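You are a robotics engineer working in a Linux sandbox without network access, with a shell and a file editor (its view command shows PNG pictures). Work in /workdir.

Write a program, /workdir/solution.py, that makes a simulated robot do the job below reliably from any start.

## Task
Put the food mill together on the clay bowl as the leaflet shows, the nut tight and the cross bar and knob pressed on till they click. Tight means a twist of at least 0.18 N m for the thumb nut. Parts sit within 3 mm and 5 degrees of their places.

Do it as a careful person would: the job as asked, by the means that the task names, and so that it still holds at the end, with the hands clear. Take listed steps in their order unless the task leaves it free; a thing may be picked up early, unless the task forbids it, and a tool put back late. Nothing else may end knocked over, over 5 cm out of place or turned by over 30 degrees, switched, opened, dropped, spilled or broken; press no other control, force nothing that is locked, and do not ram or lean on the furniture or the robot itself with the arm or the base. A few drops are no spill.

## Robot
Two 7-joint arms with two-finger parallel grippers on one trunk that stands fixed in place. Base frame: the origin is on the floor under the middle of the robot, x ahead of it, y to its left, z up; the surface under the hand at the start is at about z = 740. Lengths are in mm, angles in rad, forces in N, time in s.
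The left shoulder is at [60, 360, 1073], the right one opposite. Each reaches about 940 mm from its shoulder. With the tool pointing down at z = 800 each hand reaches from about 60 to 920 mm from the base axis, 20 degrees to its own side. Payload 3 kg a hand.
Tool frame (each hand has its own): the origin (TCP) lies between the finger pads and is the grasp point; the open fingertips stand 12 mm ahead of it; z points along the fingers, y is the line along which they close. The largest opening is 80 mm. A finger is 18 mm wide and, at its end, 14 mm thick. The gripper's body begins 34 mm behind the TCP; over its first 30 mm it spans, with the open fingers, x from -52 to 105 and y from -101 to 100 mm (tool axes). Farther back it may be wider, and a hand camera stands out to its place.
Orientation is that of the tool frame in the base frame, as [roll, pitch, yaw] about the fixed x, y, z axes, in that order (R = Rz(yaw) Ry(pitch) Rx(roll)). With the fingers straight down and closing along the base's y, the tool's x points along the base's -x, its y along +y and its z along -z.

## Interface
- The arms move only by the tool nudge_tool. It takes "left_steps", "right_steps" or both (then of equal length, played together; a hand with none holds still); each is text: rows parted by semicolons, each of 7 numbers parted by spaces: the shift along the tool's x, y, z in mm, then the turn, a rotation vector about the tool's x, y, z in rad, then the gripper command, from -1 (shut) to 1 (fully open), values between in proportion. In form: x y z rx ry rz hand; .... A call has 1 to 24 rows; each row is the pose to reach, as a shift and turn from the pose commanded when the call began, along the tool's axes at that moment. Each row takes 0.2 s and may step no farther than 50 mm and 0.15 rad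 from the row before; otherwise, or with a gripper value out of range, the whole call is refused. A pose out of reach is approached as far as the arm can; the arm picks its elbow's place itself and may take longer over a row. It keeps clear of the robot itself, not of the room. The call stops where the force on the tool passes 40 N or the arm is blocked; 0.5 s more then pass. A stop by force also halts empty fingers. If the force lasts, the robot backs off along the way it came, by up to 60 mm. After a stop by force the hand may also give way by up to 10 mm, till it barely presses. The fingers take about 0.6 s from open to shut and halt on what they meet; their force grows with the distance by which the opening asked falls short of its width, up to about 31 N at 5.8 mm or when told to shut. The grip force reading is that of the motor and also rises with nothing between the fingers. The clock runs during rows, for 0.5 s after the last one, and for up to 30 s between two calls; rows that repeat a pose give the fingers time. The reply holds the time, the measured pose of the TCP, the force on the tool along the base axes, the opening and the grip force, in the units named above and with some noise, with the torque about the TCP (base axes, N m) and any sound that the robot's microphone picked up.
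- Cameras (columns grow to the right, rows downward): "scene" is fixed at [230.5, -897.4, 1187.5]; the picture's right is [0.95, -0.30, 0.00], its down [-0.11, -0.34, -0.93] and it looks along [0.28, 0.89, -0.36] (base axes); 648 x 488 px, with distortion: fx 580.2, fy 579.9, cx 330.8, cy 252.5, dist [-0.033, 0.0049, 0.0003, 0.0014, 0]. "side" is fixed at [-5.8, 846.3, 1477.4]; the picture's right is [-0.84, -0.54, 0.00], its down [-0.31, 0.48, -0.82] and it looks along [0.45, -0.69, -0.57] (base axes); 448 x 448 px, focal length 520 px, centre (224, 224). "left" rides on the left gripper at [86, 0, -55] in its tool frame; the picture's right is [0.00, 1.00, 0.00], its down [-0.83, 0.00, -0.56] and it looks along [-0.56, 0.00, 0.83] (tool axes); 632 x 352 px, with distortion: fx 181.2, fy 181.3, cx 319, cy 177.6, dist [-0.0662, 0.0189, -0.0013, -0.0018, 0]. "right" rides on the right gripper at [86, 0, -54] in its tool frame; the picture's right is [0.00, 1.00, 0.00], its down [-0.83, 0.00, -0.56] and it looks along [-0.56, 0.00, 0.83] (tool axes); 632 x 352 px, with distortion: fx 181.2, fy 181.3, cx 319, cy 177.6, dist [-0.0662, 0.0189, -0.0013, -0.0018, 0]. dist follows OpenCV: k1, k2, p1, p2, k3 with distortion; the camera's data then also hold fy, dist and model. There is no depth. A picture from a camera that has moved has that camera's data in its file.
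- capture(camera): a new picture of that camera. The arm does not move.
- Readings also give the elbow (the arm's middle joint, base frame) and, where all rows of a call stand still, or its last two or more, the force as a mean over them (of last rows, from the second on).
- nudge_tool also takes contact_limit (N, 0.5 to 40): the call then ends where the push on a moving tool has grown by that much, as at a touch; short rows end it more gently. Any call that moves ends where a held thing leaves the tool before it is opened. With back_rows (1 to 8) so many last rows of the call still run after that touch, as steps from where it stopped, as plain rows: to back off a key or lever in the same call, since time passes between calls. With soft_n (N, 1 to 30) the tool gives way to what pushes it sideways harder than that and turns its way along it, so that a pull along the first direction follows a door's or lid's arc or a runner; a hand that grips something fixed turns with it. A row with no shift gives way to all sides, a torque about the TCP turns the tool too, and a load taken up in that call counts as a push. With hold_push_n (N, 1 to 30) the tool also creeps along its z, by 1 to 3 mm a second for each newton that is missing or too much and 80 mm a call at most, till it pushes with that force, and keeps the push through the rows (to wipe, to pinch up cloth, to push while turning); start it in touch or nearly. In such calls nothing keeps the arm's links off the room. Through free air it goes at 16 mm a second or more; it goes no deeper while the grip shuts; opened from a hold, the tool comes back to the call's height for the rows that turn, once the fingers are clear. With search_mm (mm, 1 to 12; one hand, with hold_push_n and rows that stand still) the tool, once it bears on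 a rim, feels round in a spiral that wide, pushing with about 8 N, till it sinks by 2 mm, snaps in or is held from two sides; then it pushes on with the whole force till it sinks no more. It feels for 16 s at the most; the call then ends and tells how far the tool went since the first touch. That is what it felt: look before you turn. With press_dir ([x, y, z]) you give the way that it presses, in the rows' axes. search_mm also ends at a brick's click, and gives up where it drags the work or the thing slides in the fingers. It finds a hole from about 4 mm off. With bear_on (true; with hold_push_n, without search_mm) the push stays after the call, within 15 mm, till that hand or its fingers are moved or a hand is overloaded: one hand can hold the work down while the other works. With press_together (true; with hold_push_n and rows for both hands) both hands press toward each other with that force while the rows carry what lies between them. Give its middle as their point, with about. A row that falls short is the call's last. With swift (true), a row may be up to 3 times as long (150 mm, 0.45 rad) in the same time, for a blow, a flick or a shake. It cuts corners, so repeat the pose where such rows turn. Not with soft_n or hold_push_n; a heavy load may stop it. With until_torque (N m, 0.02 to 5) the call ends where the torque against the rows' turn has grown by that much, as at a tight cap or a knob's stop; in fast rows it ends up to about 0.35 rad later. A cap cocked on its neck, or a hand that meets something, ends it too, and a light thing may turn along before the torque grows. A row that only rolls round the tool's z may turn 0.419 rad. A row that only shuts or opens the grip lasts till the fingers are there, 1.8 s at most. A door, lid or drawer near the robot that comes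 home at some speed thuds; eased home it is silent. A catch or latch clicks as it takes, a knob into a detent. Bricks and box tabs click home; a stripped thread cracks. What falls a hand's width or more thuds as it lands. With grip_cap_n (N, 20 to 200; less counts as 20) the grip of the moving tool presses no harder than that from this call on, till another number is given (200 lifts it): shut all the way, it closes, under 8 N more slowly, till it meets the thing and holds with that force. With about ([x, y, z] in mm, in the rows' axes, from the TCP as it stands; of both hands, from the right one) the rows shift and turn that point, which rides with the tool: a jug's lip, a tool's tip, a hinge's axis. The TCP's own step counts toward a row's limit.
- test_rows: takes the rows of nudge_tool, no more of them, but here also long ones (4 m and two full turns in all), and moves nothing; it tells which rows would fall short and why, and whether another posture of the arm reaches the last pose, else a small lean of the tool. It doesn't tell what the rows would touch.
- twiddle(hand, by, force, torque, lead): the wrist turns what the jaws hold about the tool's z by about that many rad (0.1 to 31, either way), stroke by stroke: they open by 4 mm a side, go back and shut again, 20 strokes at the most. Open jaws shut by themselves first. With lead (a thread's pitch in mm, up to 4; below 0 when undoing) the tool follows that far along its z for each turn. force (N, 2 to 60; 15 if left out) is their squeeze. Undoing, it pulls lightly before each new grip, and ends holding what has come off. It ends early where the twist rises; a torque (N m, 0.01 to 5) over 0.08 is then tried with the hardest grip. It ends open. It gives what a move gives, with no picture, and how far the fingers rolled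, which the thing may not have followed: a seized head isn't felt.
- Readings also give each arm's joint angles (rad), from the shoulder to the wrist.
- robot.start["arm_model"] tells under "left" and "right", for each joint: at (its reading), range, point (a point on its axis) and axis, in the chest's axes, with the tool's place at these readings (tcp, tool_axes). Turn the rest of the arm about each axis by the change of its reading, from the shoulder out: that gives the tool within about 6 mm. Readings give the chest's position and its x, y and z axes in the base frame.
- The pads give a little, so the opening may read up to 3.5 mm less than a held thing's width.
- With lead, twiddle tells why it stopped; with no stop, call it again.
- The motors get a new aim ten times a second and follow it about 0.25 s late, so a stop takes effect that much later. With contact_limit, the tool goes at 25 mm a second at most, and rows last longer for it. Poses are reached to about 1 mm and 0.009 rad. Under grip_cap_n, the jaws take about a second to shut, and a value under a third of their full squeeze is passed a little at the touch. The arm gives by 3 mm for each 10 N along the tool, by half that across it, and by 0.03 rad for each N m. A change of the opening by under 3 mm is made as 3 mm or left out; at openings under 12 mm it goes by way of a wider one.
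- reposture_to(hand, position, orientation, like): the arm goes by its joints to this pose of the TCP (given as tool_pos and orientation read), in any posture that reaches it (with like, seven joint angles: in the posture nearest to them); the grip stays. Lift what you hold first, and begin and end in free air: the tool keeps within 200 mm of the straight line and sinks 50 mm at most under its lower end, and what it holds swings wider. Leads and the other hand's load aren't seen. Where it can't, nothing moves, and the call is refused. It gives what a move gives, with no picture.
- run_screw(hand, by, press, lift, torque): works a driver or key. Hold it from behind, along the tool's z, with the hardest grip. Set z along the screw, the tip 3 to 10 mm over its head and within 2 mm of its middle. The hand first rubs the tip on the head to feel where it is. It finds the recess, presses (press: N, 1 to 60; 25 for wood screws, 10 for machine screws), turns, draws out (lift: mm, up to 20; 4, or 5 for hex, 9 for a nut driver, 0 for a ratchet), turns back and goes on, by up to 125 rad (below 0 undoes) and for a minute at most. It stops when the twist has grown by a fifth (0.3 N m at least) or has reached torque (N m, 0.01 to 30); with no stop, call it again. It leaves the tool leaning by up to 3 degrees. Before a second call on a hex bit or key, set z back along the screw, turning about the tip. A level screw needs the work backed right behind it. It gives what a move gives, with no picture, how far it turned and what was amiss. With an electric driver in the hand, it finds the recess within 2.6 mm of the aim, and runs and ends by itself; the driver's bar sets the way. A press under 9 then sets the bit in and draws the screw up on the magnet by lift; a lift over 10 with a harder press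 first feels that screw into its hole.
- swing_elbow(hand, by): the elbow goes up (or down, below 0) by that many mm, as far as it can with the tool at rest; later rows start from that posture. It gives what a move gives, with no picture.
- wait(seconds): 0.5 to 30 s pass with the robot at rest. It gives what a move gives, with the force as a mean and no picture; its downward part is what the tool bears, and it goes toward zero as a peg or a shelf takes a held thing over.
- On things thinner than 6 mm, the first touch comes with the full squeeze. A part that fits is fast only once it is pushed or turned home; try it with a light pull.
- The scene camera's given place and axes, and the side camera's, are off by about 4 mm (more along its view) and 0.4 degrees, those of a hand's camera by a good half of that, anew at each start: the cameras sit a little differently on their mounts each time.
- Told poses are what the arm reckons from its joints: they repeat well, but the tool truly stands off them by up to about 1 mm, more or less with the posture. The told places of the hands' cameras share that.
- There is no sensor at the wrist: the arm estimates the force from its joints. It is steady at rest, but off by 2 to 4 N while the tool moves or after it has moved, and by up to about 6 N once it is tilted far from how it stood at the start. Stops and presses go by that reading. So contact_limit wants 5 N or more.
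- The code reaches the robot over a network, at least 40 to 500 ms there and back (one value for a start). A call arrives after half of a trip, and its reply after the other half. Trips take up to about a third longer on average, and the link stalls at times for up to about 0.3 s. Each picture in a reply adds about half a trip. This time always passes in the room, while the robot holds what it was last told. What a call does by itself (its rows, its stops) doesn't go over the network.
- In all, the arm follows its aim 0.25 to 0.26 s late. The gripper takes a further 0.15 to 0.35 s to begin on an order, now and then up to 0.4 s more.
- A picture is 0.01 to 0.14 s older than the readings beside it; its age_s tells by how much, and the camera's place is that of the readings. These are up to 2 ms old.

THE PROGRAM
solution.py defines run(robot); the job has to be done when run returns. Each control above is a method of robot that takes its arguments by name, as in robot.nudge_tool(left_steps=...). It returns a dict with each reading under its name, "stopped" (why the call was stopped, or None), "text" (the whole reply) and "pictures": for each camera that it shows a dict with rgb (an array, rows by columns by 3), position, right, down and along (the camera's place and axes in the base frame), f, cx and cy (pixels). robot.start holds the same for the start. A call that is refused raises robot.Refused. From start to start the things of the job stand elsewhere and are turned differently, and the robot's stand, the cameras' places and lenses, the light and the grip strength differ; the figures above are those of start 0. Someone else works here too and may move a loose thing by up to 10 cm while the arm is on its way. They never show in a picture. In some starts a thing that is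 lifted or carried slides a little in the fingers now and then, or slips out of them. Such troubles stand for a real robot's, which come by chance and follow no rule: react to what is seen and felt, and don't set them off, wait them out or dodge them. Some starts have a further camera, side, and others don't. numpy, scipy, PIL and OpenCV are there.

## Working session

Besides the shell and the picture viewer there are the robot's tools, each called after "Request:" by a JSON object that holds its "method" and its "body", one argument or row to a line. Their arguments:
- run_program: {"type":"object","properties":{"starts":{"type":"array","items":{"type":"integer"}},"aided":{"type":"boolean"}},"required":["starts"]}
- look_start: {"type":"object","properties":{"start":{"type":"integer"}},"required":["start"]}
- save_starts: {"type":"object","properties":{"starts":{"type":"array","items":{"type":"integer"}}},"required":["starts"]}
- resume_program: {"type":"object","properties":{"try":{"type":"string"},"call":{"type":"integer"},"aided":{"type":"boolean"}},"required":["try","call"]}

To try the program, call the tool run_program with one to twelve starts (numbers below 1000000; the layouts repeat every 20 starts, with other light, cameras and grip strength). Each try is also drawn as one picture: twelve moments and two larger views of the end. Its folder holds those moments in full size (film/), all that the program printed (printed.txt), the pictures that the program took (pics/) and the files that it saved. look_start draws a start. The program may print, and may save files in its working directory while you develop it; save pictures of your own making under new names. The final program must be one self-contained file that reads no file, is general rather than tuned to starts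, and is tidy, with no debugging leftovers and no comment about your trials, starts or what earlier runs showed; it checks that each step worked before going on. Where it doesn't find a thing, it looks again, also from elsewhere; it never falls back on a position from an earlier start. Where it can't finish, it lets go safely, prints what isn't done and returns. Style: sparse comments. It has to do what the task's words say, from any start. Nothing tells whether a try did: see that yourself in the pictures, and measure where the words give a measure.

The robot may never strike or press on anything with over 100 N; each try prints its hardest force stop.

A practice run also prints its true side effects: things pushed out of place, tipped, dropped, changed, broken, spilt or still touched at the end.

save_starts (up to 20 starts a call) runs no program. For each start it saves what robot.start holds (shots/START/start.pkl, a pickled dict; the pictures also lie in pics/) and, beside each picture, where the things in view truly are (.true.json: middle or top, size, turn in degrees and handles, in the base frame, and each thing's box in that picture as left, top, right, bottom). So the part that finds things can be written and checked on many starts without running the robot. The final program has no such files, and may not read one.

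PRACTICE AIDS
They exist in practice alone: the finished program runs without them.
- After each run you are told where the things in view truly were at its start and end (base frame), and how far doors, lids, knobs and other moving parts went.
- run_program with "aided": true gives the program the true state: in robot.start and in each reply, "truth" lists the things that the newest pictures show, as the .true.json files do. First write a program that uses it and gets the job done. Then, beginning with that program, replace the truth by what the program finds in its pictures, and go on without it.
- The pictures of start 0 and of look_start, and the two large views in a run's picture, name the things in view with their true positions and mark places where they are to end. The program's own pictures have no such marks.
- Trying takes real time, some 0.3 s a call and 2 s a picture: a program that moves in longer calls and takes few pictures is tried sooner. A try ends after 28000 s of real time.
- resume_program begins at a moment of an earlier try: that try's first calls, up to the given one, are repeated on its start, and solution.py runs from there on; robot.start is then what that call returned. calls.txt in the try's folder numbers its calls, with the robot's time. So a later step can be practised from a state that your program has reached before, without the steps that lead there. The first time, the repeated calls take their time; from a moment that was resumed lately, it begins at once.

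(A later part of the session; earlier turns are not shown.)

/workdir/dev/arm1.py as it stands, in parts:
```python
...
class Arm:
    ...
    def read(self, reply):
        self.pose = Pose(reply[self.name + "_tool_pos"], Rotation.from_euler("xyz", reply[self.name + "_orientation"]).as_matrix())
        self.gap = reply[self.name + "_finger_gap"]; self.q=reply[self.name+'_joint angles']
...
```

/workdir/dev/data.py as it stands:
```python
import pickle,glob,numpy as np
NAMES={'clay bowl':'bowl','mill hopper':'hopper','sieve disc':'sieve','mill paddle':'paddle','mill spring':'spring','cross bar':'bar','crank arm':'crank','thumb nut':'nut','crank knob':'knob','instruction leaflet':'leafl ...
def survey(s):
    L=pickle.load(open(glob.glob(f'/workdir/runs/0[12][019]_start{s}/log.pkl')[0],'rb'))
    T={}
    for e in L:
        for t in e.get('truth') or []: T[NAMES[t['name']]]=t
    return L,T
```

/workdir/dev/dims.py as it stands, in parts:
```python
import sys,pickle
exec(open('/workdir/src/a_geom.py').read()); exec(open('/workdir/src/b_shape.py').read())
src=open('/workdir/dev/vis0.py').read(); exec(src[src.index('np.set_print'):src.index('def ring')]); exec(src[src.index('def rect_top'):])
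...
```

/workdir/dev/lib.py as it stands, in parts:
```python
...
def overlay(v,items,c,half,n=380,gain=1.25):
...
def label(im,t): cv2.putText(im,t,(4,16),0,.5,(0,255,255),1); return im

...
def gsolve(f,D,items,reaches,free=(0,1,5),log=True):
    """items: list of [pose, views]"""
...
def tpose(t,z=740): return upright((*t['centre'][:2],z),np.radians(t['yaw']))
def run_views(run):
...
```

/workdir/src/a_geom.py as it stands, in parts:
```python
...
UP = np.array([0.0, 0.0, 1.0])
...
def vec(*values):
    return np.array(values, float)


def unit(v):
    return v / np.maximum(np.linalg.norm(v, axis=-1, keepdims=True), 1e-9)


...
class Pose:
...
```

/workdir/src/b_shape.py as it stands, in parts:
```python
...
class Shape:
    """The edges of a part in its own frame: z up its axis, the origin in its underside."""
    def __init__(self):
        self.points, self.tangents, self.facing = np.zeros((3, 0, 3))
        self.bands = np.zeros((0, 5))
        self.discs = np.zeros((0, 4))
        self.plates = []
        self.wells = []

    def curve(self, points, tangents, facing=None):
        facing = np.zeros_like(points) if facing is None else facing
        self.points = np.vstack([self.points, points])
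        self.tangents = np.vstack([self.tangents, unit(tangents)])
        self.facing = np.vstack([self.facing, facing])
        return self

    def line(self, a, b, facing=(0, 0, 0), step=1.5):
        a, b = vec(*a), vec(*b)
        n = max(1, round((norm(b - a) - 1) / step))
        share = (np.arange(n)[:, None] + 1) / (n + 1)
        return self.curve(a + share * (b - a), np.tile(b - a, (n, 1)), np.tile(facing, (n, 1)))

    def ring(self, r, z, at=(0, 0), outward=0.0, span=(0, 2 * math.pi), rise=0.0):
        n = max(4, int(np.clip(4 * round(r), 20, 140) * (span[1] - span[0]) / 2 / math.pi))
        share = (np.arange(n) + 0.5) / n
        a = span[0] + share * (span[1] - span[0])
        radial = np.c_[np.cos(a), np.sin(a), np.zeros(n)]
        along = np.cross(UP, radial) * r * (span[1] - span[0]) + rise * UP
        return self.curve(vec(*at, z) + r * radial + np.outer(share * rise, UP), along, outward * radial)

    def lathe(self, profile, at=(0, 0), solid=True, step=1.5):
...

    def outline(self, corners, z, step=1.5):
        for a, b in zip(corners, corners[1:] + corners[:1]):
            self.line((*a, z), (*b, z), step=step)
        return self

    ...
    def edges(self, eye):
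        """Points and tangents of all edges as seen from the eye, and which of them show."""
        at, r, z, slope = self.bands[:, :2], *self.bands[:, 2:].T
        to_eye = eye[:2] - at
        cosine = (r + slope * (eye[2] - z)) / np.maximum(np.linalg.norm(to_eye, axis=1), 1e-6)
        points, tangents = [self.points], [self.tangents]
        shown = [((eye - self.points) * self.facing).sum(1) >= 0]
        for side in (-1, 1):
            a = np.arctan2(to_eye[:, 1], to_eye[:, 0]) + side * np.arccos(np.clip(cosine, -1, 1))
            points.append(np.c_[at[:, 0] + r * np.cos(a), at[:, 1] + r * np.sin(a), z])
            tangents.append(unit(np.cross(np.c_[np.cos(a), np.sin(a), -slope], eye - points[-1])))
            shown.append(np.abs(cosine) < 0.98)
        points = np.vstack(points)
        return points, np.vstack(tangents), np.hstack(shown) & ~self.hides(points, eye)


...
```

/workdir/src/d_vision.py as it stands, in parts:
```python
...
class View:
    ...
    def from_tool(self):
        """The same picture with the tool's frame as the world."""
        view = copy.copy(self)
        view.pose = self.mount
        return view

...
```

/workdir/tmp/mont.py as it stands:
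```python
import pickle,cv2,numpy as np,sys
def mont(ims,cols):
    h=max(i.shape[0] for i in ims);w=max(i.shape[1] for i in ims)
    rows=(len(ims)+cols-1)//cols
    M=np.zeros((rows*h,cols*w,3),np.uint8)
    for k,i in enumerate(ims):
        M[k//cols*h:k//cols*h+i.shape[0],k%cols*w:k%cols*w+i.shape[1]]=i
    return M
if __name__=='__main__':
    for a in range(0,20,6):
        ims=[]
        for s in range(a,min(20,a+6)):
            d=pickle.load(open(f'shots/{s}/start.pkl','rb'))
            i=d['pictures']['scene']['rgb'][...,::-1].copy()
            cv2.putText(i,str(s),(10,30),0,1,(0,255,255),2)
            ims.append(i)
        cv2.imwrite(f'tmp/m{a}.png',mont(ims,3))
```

```bash
cd /workdir; for f in runs/02[3-6]*/log.txt; do grep -n 'SLIP' $f | while IFS=: read n rest; do echo "== $f"; sed -n "$((n-4)),${n}p" $f | cut -c1-330; done; done
```

```text
== runs/026_start0/log.txt
      .  240.2 #134 l n9 (275.2 -258.9 772.9 y149.9 t-0.1,-0.3) err 0.2 0.004 gap 32.9 F[1.6, -1.3, 0.3] {'contact_limit': 7} 
      .  241.7 #135 l n2 (275.4 -258.9 773.1 y149.9 t-0.0,-0.2) err 0.2 0.003 gap 19.4 F[1.6, -1.3, 0.5] {'grip_cap_n': 200} 
      .  243.5 #136 l n5 (275.5 -259.1 798.6 y149.9 t-0.0,-0.2) err 0.7 0.003 gap 19.4 F[1.7, -2.4, -2.2]  
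      .  246.5 #137 l n14 (390.5 -120.2 840.1 y160.9 t0.2,0.3) err 70.5 0.081 gap 0.0 F[2.3, -2.1, 0.2]  ['stopped in row 10 (left hand): the held thing left the tool; the commanded pose is now the measured one']
 246.5 #137 SLIP spring (390.5 -120.2 840.1 y160.9 t0.2,0.3)  TRUE(275.0 -260.0 740 y86 t0)
== runs/026_start0/log.txt
      .  433.1 #254 r n9 (467.0 -207.6 767.3 y84.3 t-0.2,-0.3) err 0.5 0.003 gap 37.0 F[-0.1, 0.2, 0.5] {'contact_limit': 7} 
      .  434.7 #255 r n2 (466.9 -207.6 767.4 y84.3 t-0.2,-0.3) err 0.4 0.003 gap 23.6 F[-0.2, 0.6, 1.2] {'grip_cap_n': 200} 
      .  436.5 #256 r n5 (466.8 -207.6 792.8 y84.3 t-0.3,-0.3) err 0.3 0.004 gap 23.6 F[0.2, 0.2, -1.1]  
      .  439.4 #257 r n20 (490.9 -138.2 885.8 y89.1 t-0.2,-0.1) err 246.4 0.274 gap 0.0 F[1.1, 1.3, -1.4]  ['stopped in row 8 (right hand): the held thing left the tool; the commanded pose is now the measured one']
 439.4 #257 SLIP bar (490.9 -138.2 885.8 y89.1 t-0.2,-0.1)  TRUE(468.0 -207.0 755 y-96 t0)
== runs/026_start0/log.txt
      .  921.1 #543 r n9 (619.1 -318.7 765.4 y-0.0 t0.4,-0.1) err 0.5 0.004 gap 43.7 F[-0.6, 0.7, 2.2] {'contact_limit': 7} 
      .  923.2 #544 r n2 (619.1 -318.8 765.4 y-0.0 t0.4,-0.1) err 0.5 0.004 gap 30.4 F[-0.6, 0.7, 2.2] {'grip_cap_n': 200} 
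      .  925.0 #545 r n5 (618.4 -318.8 790.1 y-0.0 t0.4,-0.1) err 0.4 0.004 gap 30.2 F[0.2, 0.2, -1.3]  
      .  928.9 #546 r n22 (579.3 -154.3 800.2 y7.2 t0.3,0.2) err 232.6 0.130 gap 0.0 F[1.1, -0.9, 0.6]  ['stopped in row 9 (right hand): the held thing left the tool; the commanded pose is now the measured one']
 928.9 #546 SLIP knob (579.3 -154.3 800.2 y7.2 t0.3,0.2)  TRUE(618.0 -319.0 740 y-21 t0)
== runs/026_start16/log.txt
      .  287.9 #163 l n9 (439.5 -215.4 767.7 y-90.0 t-0.3,0.2) err 0.3 0.001 gap 36.8 F[-1.1, 0.8, 0.4] {'contact_limit': 7} 
      .  289.6 #164 l n2 (439.5 -215.4 767.9 y-90.0 t-0.3,0.2) err 0.3 0.001 gap 23.7 F[-1.1, 0.9, 0.4] {'grip_cap_n': 200} 
      .  291.4 #165 l n5 (439.4 -215.5 793.5 y-90.0 t-0.3,0.2) err 0.8 0.001 gap 23.7 F[-0.4, 0.6, -1.2]  
      .  293.9 #166 l n17 (472.6 -150.2 899.7 y-90.1 t-0.3,0.3) err 180.0 0.008 gap 0.0 F[-0.1, 1.1, -0.3]  ['heard: thud', 'stopped in row 8 (left hand): the held thing left the tool; the commanded pose is now the measured one']
 293.9 #166 SLIP bar (472.6 -150.2 899.7 y-90.1 t-0.3,0.3)  TRUE(440.0 -215.0 755 y-90 t0)
== runs/026_start4/log.txt
 133.7 #72 grasp sieve (552.1 119.2 764.9 y45.0 t-17.6,-17.7)  TRUE(553.0 119.0 740 y-60 t0)
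      .  136.4 #73 l n9 (552.0 119.5 764.9 y45.0 t-17.5,-17.7) err 0.3 0.003 gap 23.6 F[-1.5, -1.1, -1.4] {'contact_limit': 7} 
      .  138.1 #74 l n2 (551.8 119.3 764.8 y45.0 t-17.5,-17.7) err 0.3 0.003 gap 11.0 F[-1.1, -1.0, -1.2] {'grip_cap_n': 200} 
      .  139.6 #75 l n5 (552.0 119.0 786.7 y45.0 t-17.5,-17.5) err 3.2 0.005 gap 0.0 F[-2.7, 0.9, -0.9]  ['stopped in row 5 (left hand): the held thing left the tool; the commanded pose is now the measured one']
 139.6 #75 SLIP sieve (552.0 119.0 786.7 y45.0 t-17.5,-17.5)  TRUE(553.0 119.0 740 y-60 t0)
== runs/026_start4/log.txt
      .  529.1 #291 l n9 (726.4 -76.9 756.8 y14.9 t-11.1,-3.1) err 1.1 0.004 gap 36.9 F[-1.9, -1.4, -1.1] {'contact_limit': 7} 
      .  530.8 #292 l n2 (726.4 -76.8 755.3 y14.9 t-11.1,-3.1) err 0.7 0.004 gap 23.6 F[-2.4, -1.0, -0.8] {'grip_cap_n': 200} 
      .  532.6 #293 l n5 (726.4 -76.3 781.7 y14.9 t-11.1,-3.1) err 0.9 0.004 gap 23.6 F[-1.1, 0.6, -2.4]  
      .  534.9 #294 l n18 (724.5 -50.5 866.7 y10.4 t-11.4,-2.0) err 217.1 0.677 gap 0.0 F[-1.6, -1.1, -1.1]  ['stopped in row 6 (left hand): the held thing left the tool; the commanded pose is now the measured one']
 534.9 #294 SLIP nut (724.5 -50.5 866.7 y10.4 t-11.4,-2.0)  TRUE(727.0 -76.0 740 y-8 t0)
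```

```bash
cd /workdir; cat > tmp/v1.py <<'EOF'
exec(open('dev/lib.py').read())
ims=[]
for run in ('026_start8','026_start16'):
    V=[d for d in run_views(run) if d['load']=='knob'][:3]
    d=V[-1]; v=d['v'].from_tool(); held=Pose(*d['held'])
    sh=Shape().ring(11.7,18.6,outward=1).ring(15.6,24.3,outward=1).ring(11.7,0,outward=1)
    ims.append(label(overlay(v,[],held((0,0,20)),26,n=700,gain=1.8),run))
    ims.append(overlay(v,[(sh,held)],held((0,0,20)),26,n=700,gain=1.8))
cv2.imwrite('tmp/a.png',np.vstack([np.hstack(ims[:2]),np.hstack(ims[2:])]))
EOF
python3 tmp/v1.py; ls runs; ls -la runs/026_start8
```

```text
002_start9
003_start0
004_start0
005_start11
006_start11
007_start11
008_start11
009_start11
010_start11
011_start11
012_start11
013_start11
014_start11
015_start11
016_start11
017_start11
018_start11
019_start20
019_start21
019_start22
019_start23
019_start24
019_start25
020_start26
020_start27
020_start28
020_start29
020_start30
020_start31
020_start32
020_start33
020_start34
020_start35
020_start36
020_start37
021_start38
021_start39
022_start11
023_start11
023_start12
023_start16
023_start8
024_start8
025_start8
026_start0
026_start1
026_start11
026_start12
026_start16
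026_start3
026_start4
026_start8
total 54440
drwxr-xr-x  4 agent agent     4096 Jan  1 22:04 .
drwxr-xr-x 54 agent agent     4096 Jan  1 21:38 ..
-rw-r--r--  1 agent agent    10182 Jan  1  1970 calls.txt
drwxr-xr-x  2 agent agent     4096 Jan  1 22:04 film
-rw-r--r--  1 agent agent  1312598 Jan  1  1970 film.png
-rw-r--r--  1 agent agent 54259592 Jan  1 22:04 log.pkl
-rw-r--r--  1 agent agent    54899 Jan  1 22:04 log.txt
drwxr-xr-x  2 agent agent     4096 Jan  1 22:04 pics
-rw-r--r--  1 agent agent        8 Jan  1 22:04 printed.txt
-rw-r--r--  1 agent agent    74828 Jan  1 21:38 solution.py
```

View /workdir/tmp/a.png

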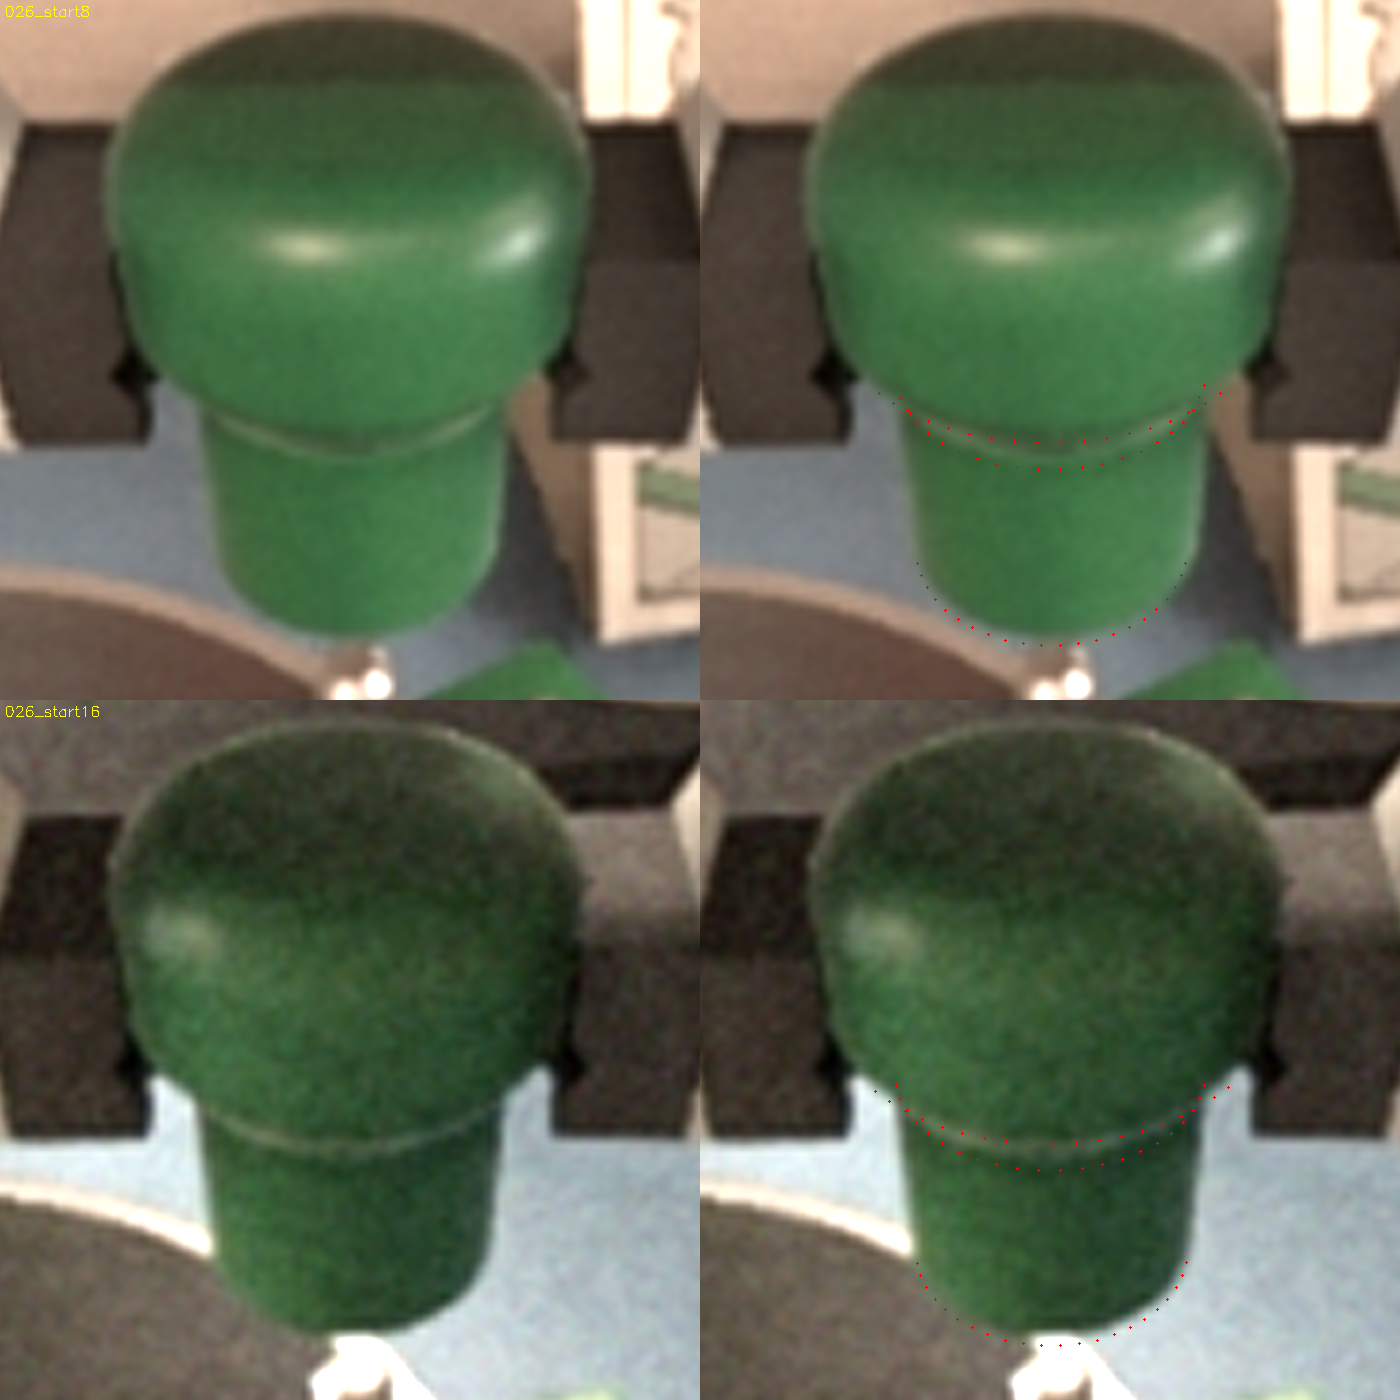

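```bash
cd /workdir; python3 - <<'EOF'
import re
s=open('src/b_shape.py').read()
s=s.replace("""        self.points, self.tangents, self.facing = np.zeros((3, 0, 3))
""","""        self.points, self.tangents, self.facing, self.averted = np.zeros((4, 0, 3))
""")
s=s.replace("""    def curve(self, points, tangents, facing=None):
        facing = np.zeros_like(points) if facing is None else facing
        self.points = np.vstack([self.points, points])
        self.tangents = np.vstack([self.tangents, unit(tangents)])
        self.facing = np.vstack([self.facing, facing])
        return self
""","""    def curve(self, points, tangents, facing=0.0, averted=0.0):
        \"\"\"An edge that shows where one face looks at the eye and the other away from it.\"\"\"
        self.points = np.vstack([self.points, points])
        self.tangents = np.vstack([self.tangents, unit(tangents)])
        self.facing = np.vstack([self.facing, facing * np.ones_like(points)])
        self.averted = np.vstack([self.averted, averted * np.ones_like(points)])
        return self
""")
s=s.replace("np.tile(b - a, (n, 1)), np.tile(facing, (n, 1)))","np.tile(b - a, (n, 1)), vec(*facing))")
s=s.replace("""    def ring(self, r, z, at=(0, 0), outward=0.0, span=(0, 2 * math.pi), rise=0.0):""","""    def ring(self, r, z, at=(0, 0), faces=(), span=(0, 2 * math.pi), rise=0.0):""")
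s=s.replace("""        return self.curve(vec(*at, z) + r * radial + np.outer(share * rise, UP), along, outward * radial)
""","""        normals = [out * radial + up * UP for out, up in faces]
        return self.curve(vec(*at, z) + r * radial + np.outer(share * rise, UP), along, *normals)
""")
s=s.replace("""    def outline(self, corners""","""    def rounded(self, profile):
        \"\"\"A turned body of which nothing but the outline shows.\"\"\"
        faces = [(0, -1)] + [(z1 - z0, r0 - r1) for (r0, z0), (r1, z1) in zip(profile, profile[1:])] + [(0, 1)]
        for (r, z), below, above in zip(profile, faces, faces[1:]):
            if below[0] * above[1] > below[1] * above[0]:
                self.ring(r, z, faces=(below, above)).ring(r, z, faces=(above, below))
        return self.lathe(profile)

    def outline(self, corners""")
s=s.replace("""        shown = [((eye - self.points) * self.facing).sum(1) >= 0]
""","""        shown = [(((eye - self.points) * self.facing).sum(1) >= 0) & (((eye - self.points) * self.averted).sum(1) <= 0)]
""")
open('src/b_shape.py','w').write(s)
EOF
grep -n outward src/*.py
cat > tmp/knobfit.py <<'EOF'
exec(open('dev/lib.py').read())
def f(r0=10.7,z0=1.,r1=11.7,z1=18.6,r2=15.6,z2=24.3,z3=32.,r4=15.,z4=36.,r5=12.5):
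    return Shape().rounded([(r0,0),(r1,z0),(r1,z1),(r2,z2),(r2,z3),(r4,z4),(r5,38)])
items=[];hand=[]
for run in ('026_start8','026_start16','026_start1','026_start12','026_start0','026_start11'):
    R=run_views(run)
    H=[d for d in R if d['load']=='knob'][:3]
    first=[i for i,d in enumerate(R) if d['load']=='knob']
    if H and H[-1]['T']['knob']['tilt']<2:
        hand.append([Pose(*H[0]['held']),[d['v'].from_tool() for d in H]])
    if first:
        T=R[first[0]-3:first[0]]; t=T[-1]['T']['knob']; items.append([tpose(t),[d['v'] for d in T]])
pickle.dump(0,open('tmp/x','wb'))
print(len(items),len(hand))
D=dict(r0=10.7,z0=1.,r1=11.7,z1=18.6,r2=15.6,z2=24.3,z3=32.,r4=15.,z4=36.,r5=12.5)
gsolve(f,D,items+hand,(3,2,2,1.5,1.5,1.5),free=(0,1,2))
for p,_ in items+hand: print(p.p)
sh=f(**D); ims=[overlay(V[-1],[(sh,p)],p((0,0,20)),26,n=400,gain=1.6) for p,V in hand[:4]+items[:4]]
cv2.imwrite('tmp/a.png',np.vstack([np.hstack(ims[:4]),np.hstack(ims[4:])]))
EOF
python3 tmp/knobfit.py
```

```text
src/c_parts.py:36:        outward = unit(np.roll(outline, 2, 0) - np.roll(outline, -2, 0)) @ [[0, 1], [-1, 0]]
src/c_parts.py:37:        halo = (outline + 7 * outward)[::max(1, len(outline) // 16)]
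5 3
{'r0': 10.36, 'z0': 1.43, 'r1': 11.67, 'z1': 18.52, 'r2': 15.56, 'z2': 25.59, 'z3': 34.5, 'r4': 14.71, 'z4': 36.5, 'r5': 12.5} res 0.19
[ 588.29 -385.67  737.9 ]
[ 579.49 -378.62  738.77]
[ 559.13 -289.63  738.99]
[ 672.23 -191.55  738.56]
[ 573.07 -191.86  738.05]
[ 2.41 -0.29 25.87]
[ 0.78  0.06 28.05]
[ 1.54  0.23 26.23]Traceback (most recent call last):
  File "/workdir/tmp/knobfit.py", line 19, in <module>
    cv2.imwrite('tmp/a.png',np.vstack([np.hstack(ims[:4]),np.hstack(ims[4:])]))
                            ~~~~~~~~~^^^^^^^^^^^^^^^^^^^^^^^^^^^^^^^^^^^^^^^^^
    return _nx.concatenate(arrs, 0, dtype=dtype, casting=casting)
           ~~~~~~~~~~~~~~~^^^^^^^^^^^^^^^^^^^^^^^^^^^^^^^^^^^^^^^
ValueError: all the input array dimensions except for the concatenation axis must match exactly, but along dimension 1, the array at index 0 has size 1600 and the array at index 1 has size 1200
```

View /workdir/tmp/a.png

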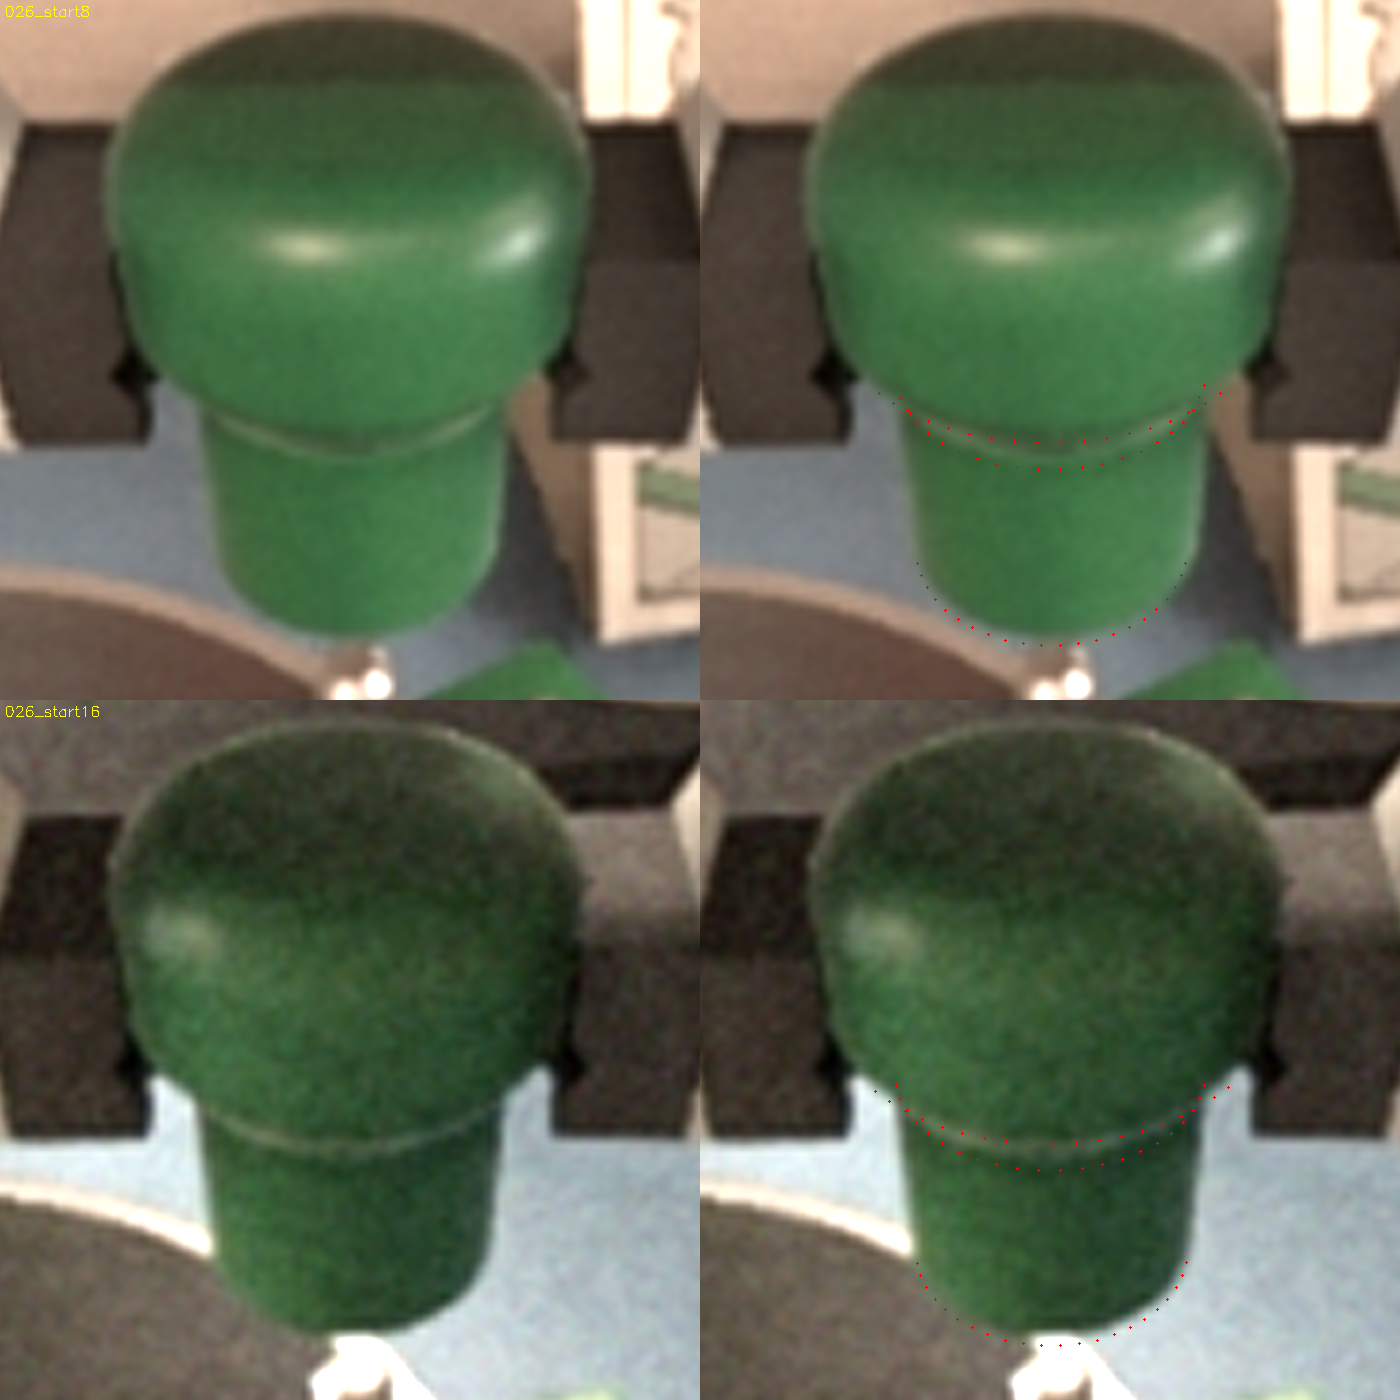

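```bash
cd /workdir; cat > tmp/knobfit.py <<'EOF'
exec(open('dev/lib.py').read())
def f(r0=10.7,z0=1.,r1=11.7,z1=18.6,r2=15.6,z2=24.3,z3=32.,r4=15.,z4=36.,r5=12.3,z5=38):
    return Shape().rounded([(r0,0),(r1,z0),(r1,z1),(r2,z2),(r2,z3),(r4,z4),(r5,z5)])
items=[];hand=[]
for run in ('026_start8','026_start16','026_start1','026_start12','026_start0','026_start11'):
    R=run_views(run)
    H=[d for d in R if d['load']=='knob'][:3]
    first=[i for i,d in enumerate(R) if d['load']=='knob']
    if first:
        T=R[first[0]-3:first[0]]; t=T[-1]['T']['knob']; items.append([tpose(t,740.4),[d['v'] for d in T]])
    if H and H[-1]['T']['knob']['tilt']<2:
        L=[l for l in open(f'runs/{run}/log.txt') if 'grasp knob' in l][-1]; z=float(L.split('(')[1].split()[2])
        h=Pose(*H[0]['held']); h.p[2]+=z-28-740.4; print(h.p)
        hand.append([h,[d['v'].from_tool() for d in H]])
D=dict(r0=10.7,z0=1.2,r1=11.7,z1=18.6,r2=15.6,z2=24.3,z3=32.2,r4=14.7,z4=35.7,r5=12.3,z5=37.6)
gsolve(f,D,items+hand,(3,2,2,1.5,1.5,1.5,1.5,1.5),free=(0,1))
for p,_ in items+hand: print(p.p)
sh=f(**D); ims=[overlay(V[-1],[(sh,p)],p((0,0,20)),26,n=400,gain=1.6) for p,V in (hand+items)[:8]]
cv2.imwrite('tmp/a.png',np.vstack([np.hstack(ims[:4]),np.hstack(ims[4:])]))
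EOF
python3 tmp/knobfit.py
```

```text
[ 0.44  0.   25.47]
[ 0.48  0.   26.87]
[-0.09  0.   26.11]
{'r0': 11.65, 'z0': 12.44, 'r1': 11.9, 'z1': 18.09, 'r2': 15.55, 'z2': 23.98, 'z3': 32.85, 'r4': 14.57, 'z4': 35.02, 'r5': 12.8, 'z5': 37.11} res 0.20
[ 587.63 -385.69  740.4 ]
[ 579.47 -378.7   740.4 ]
[ 559.16 -289.64  740.4 ]
[ 672.11 -191.53  740.4 ]
[ 572.57 -191.88  740.4 ]
[ 1.56 -0.27 25.47]
[ 0.58  0.02 26.87]
[ 0.32  0.23 26.11]
```

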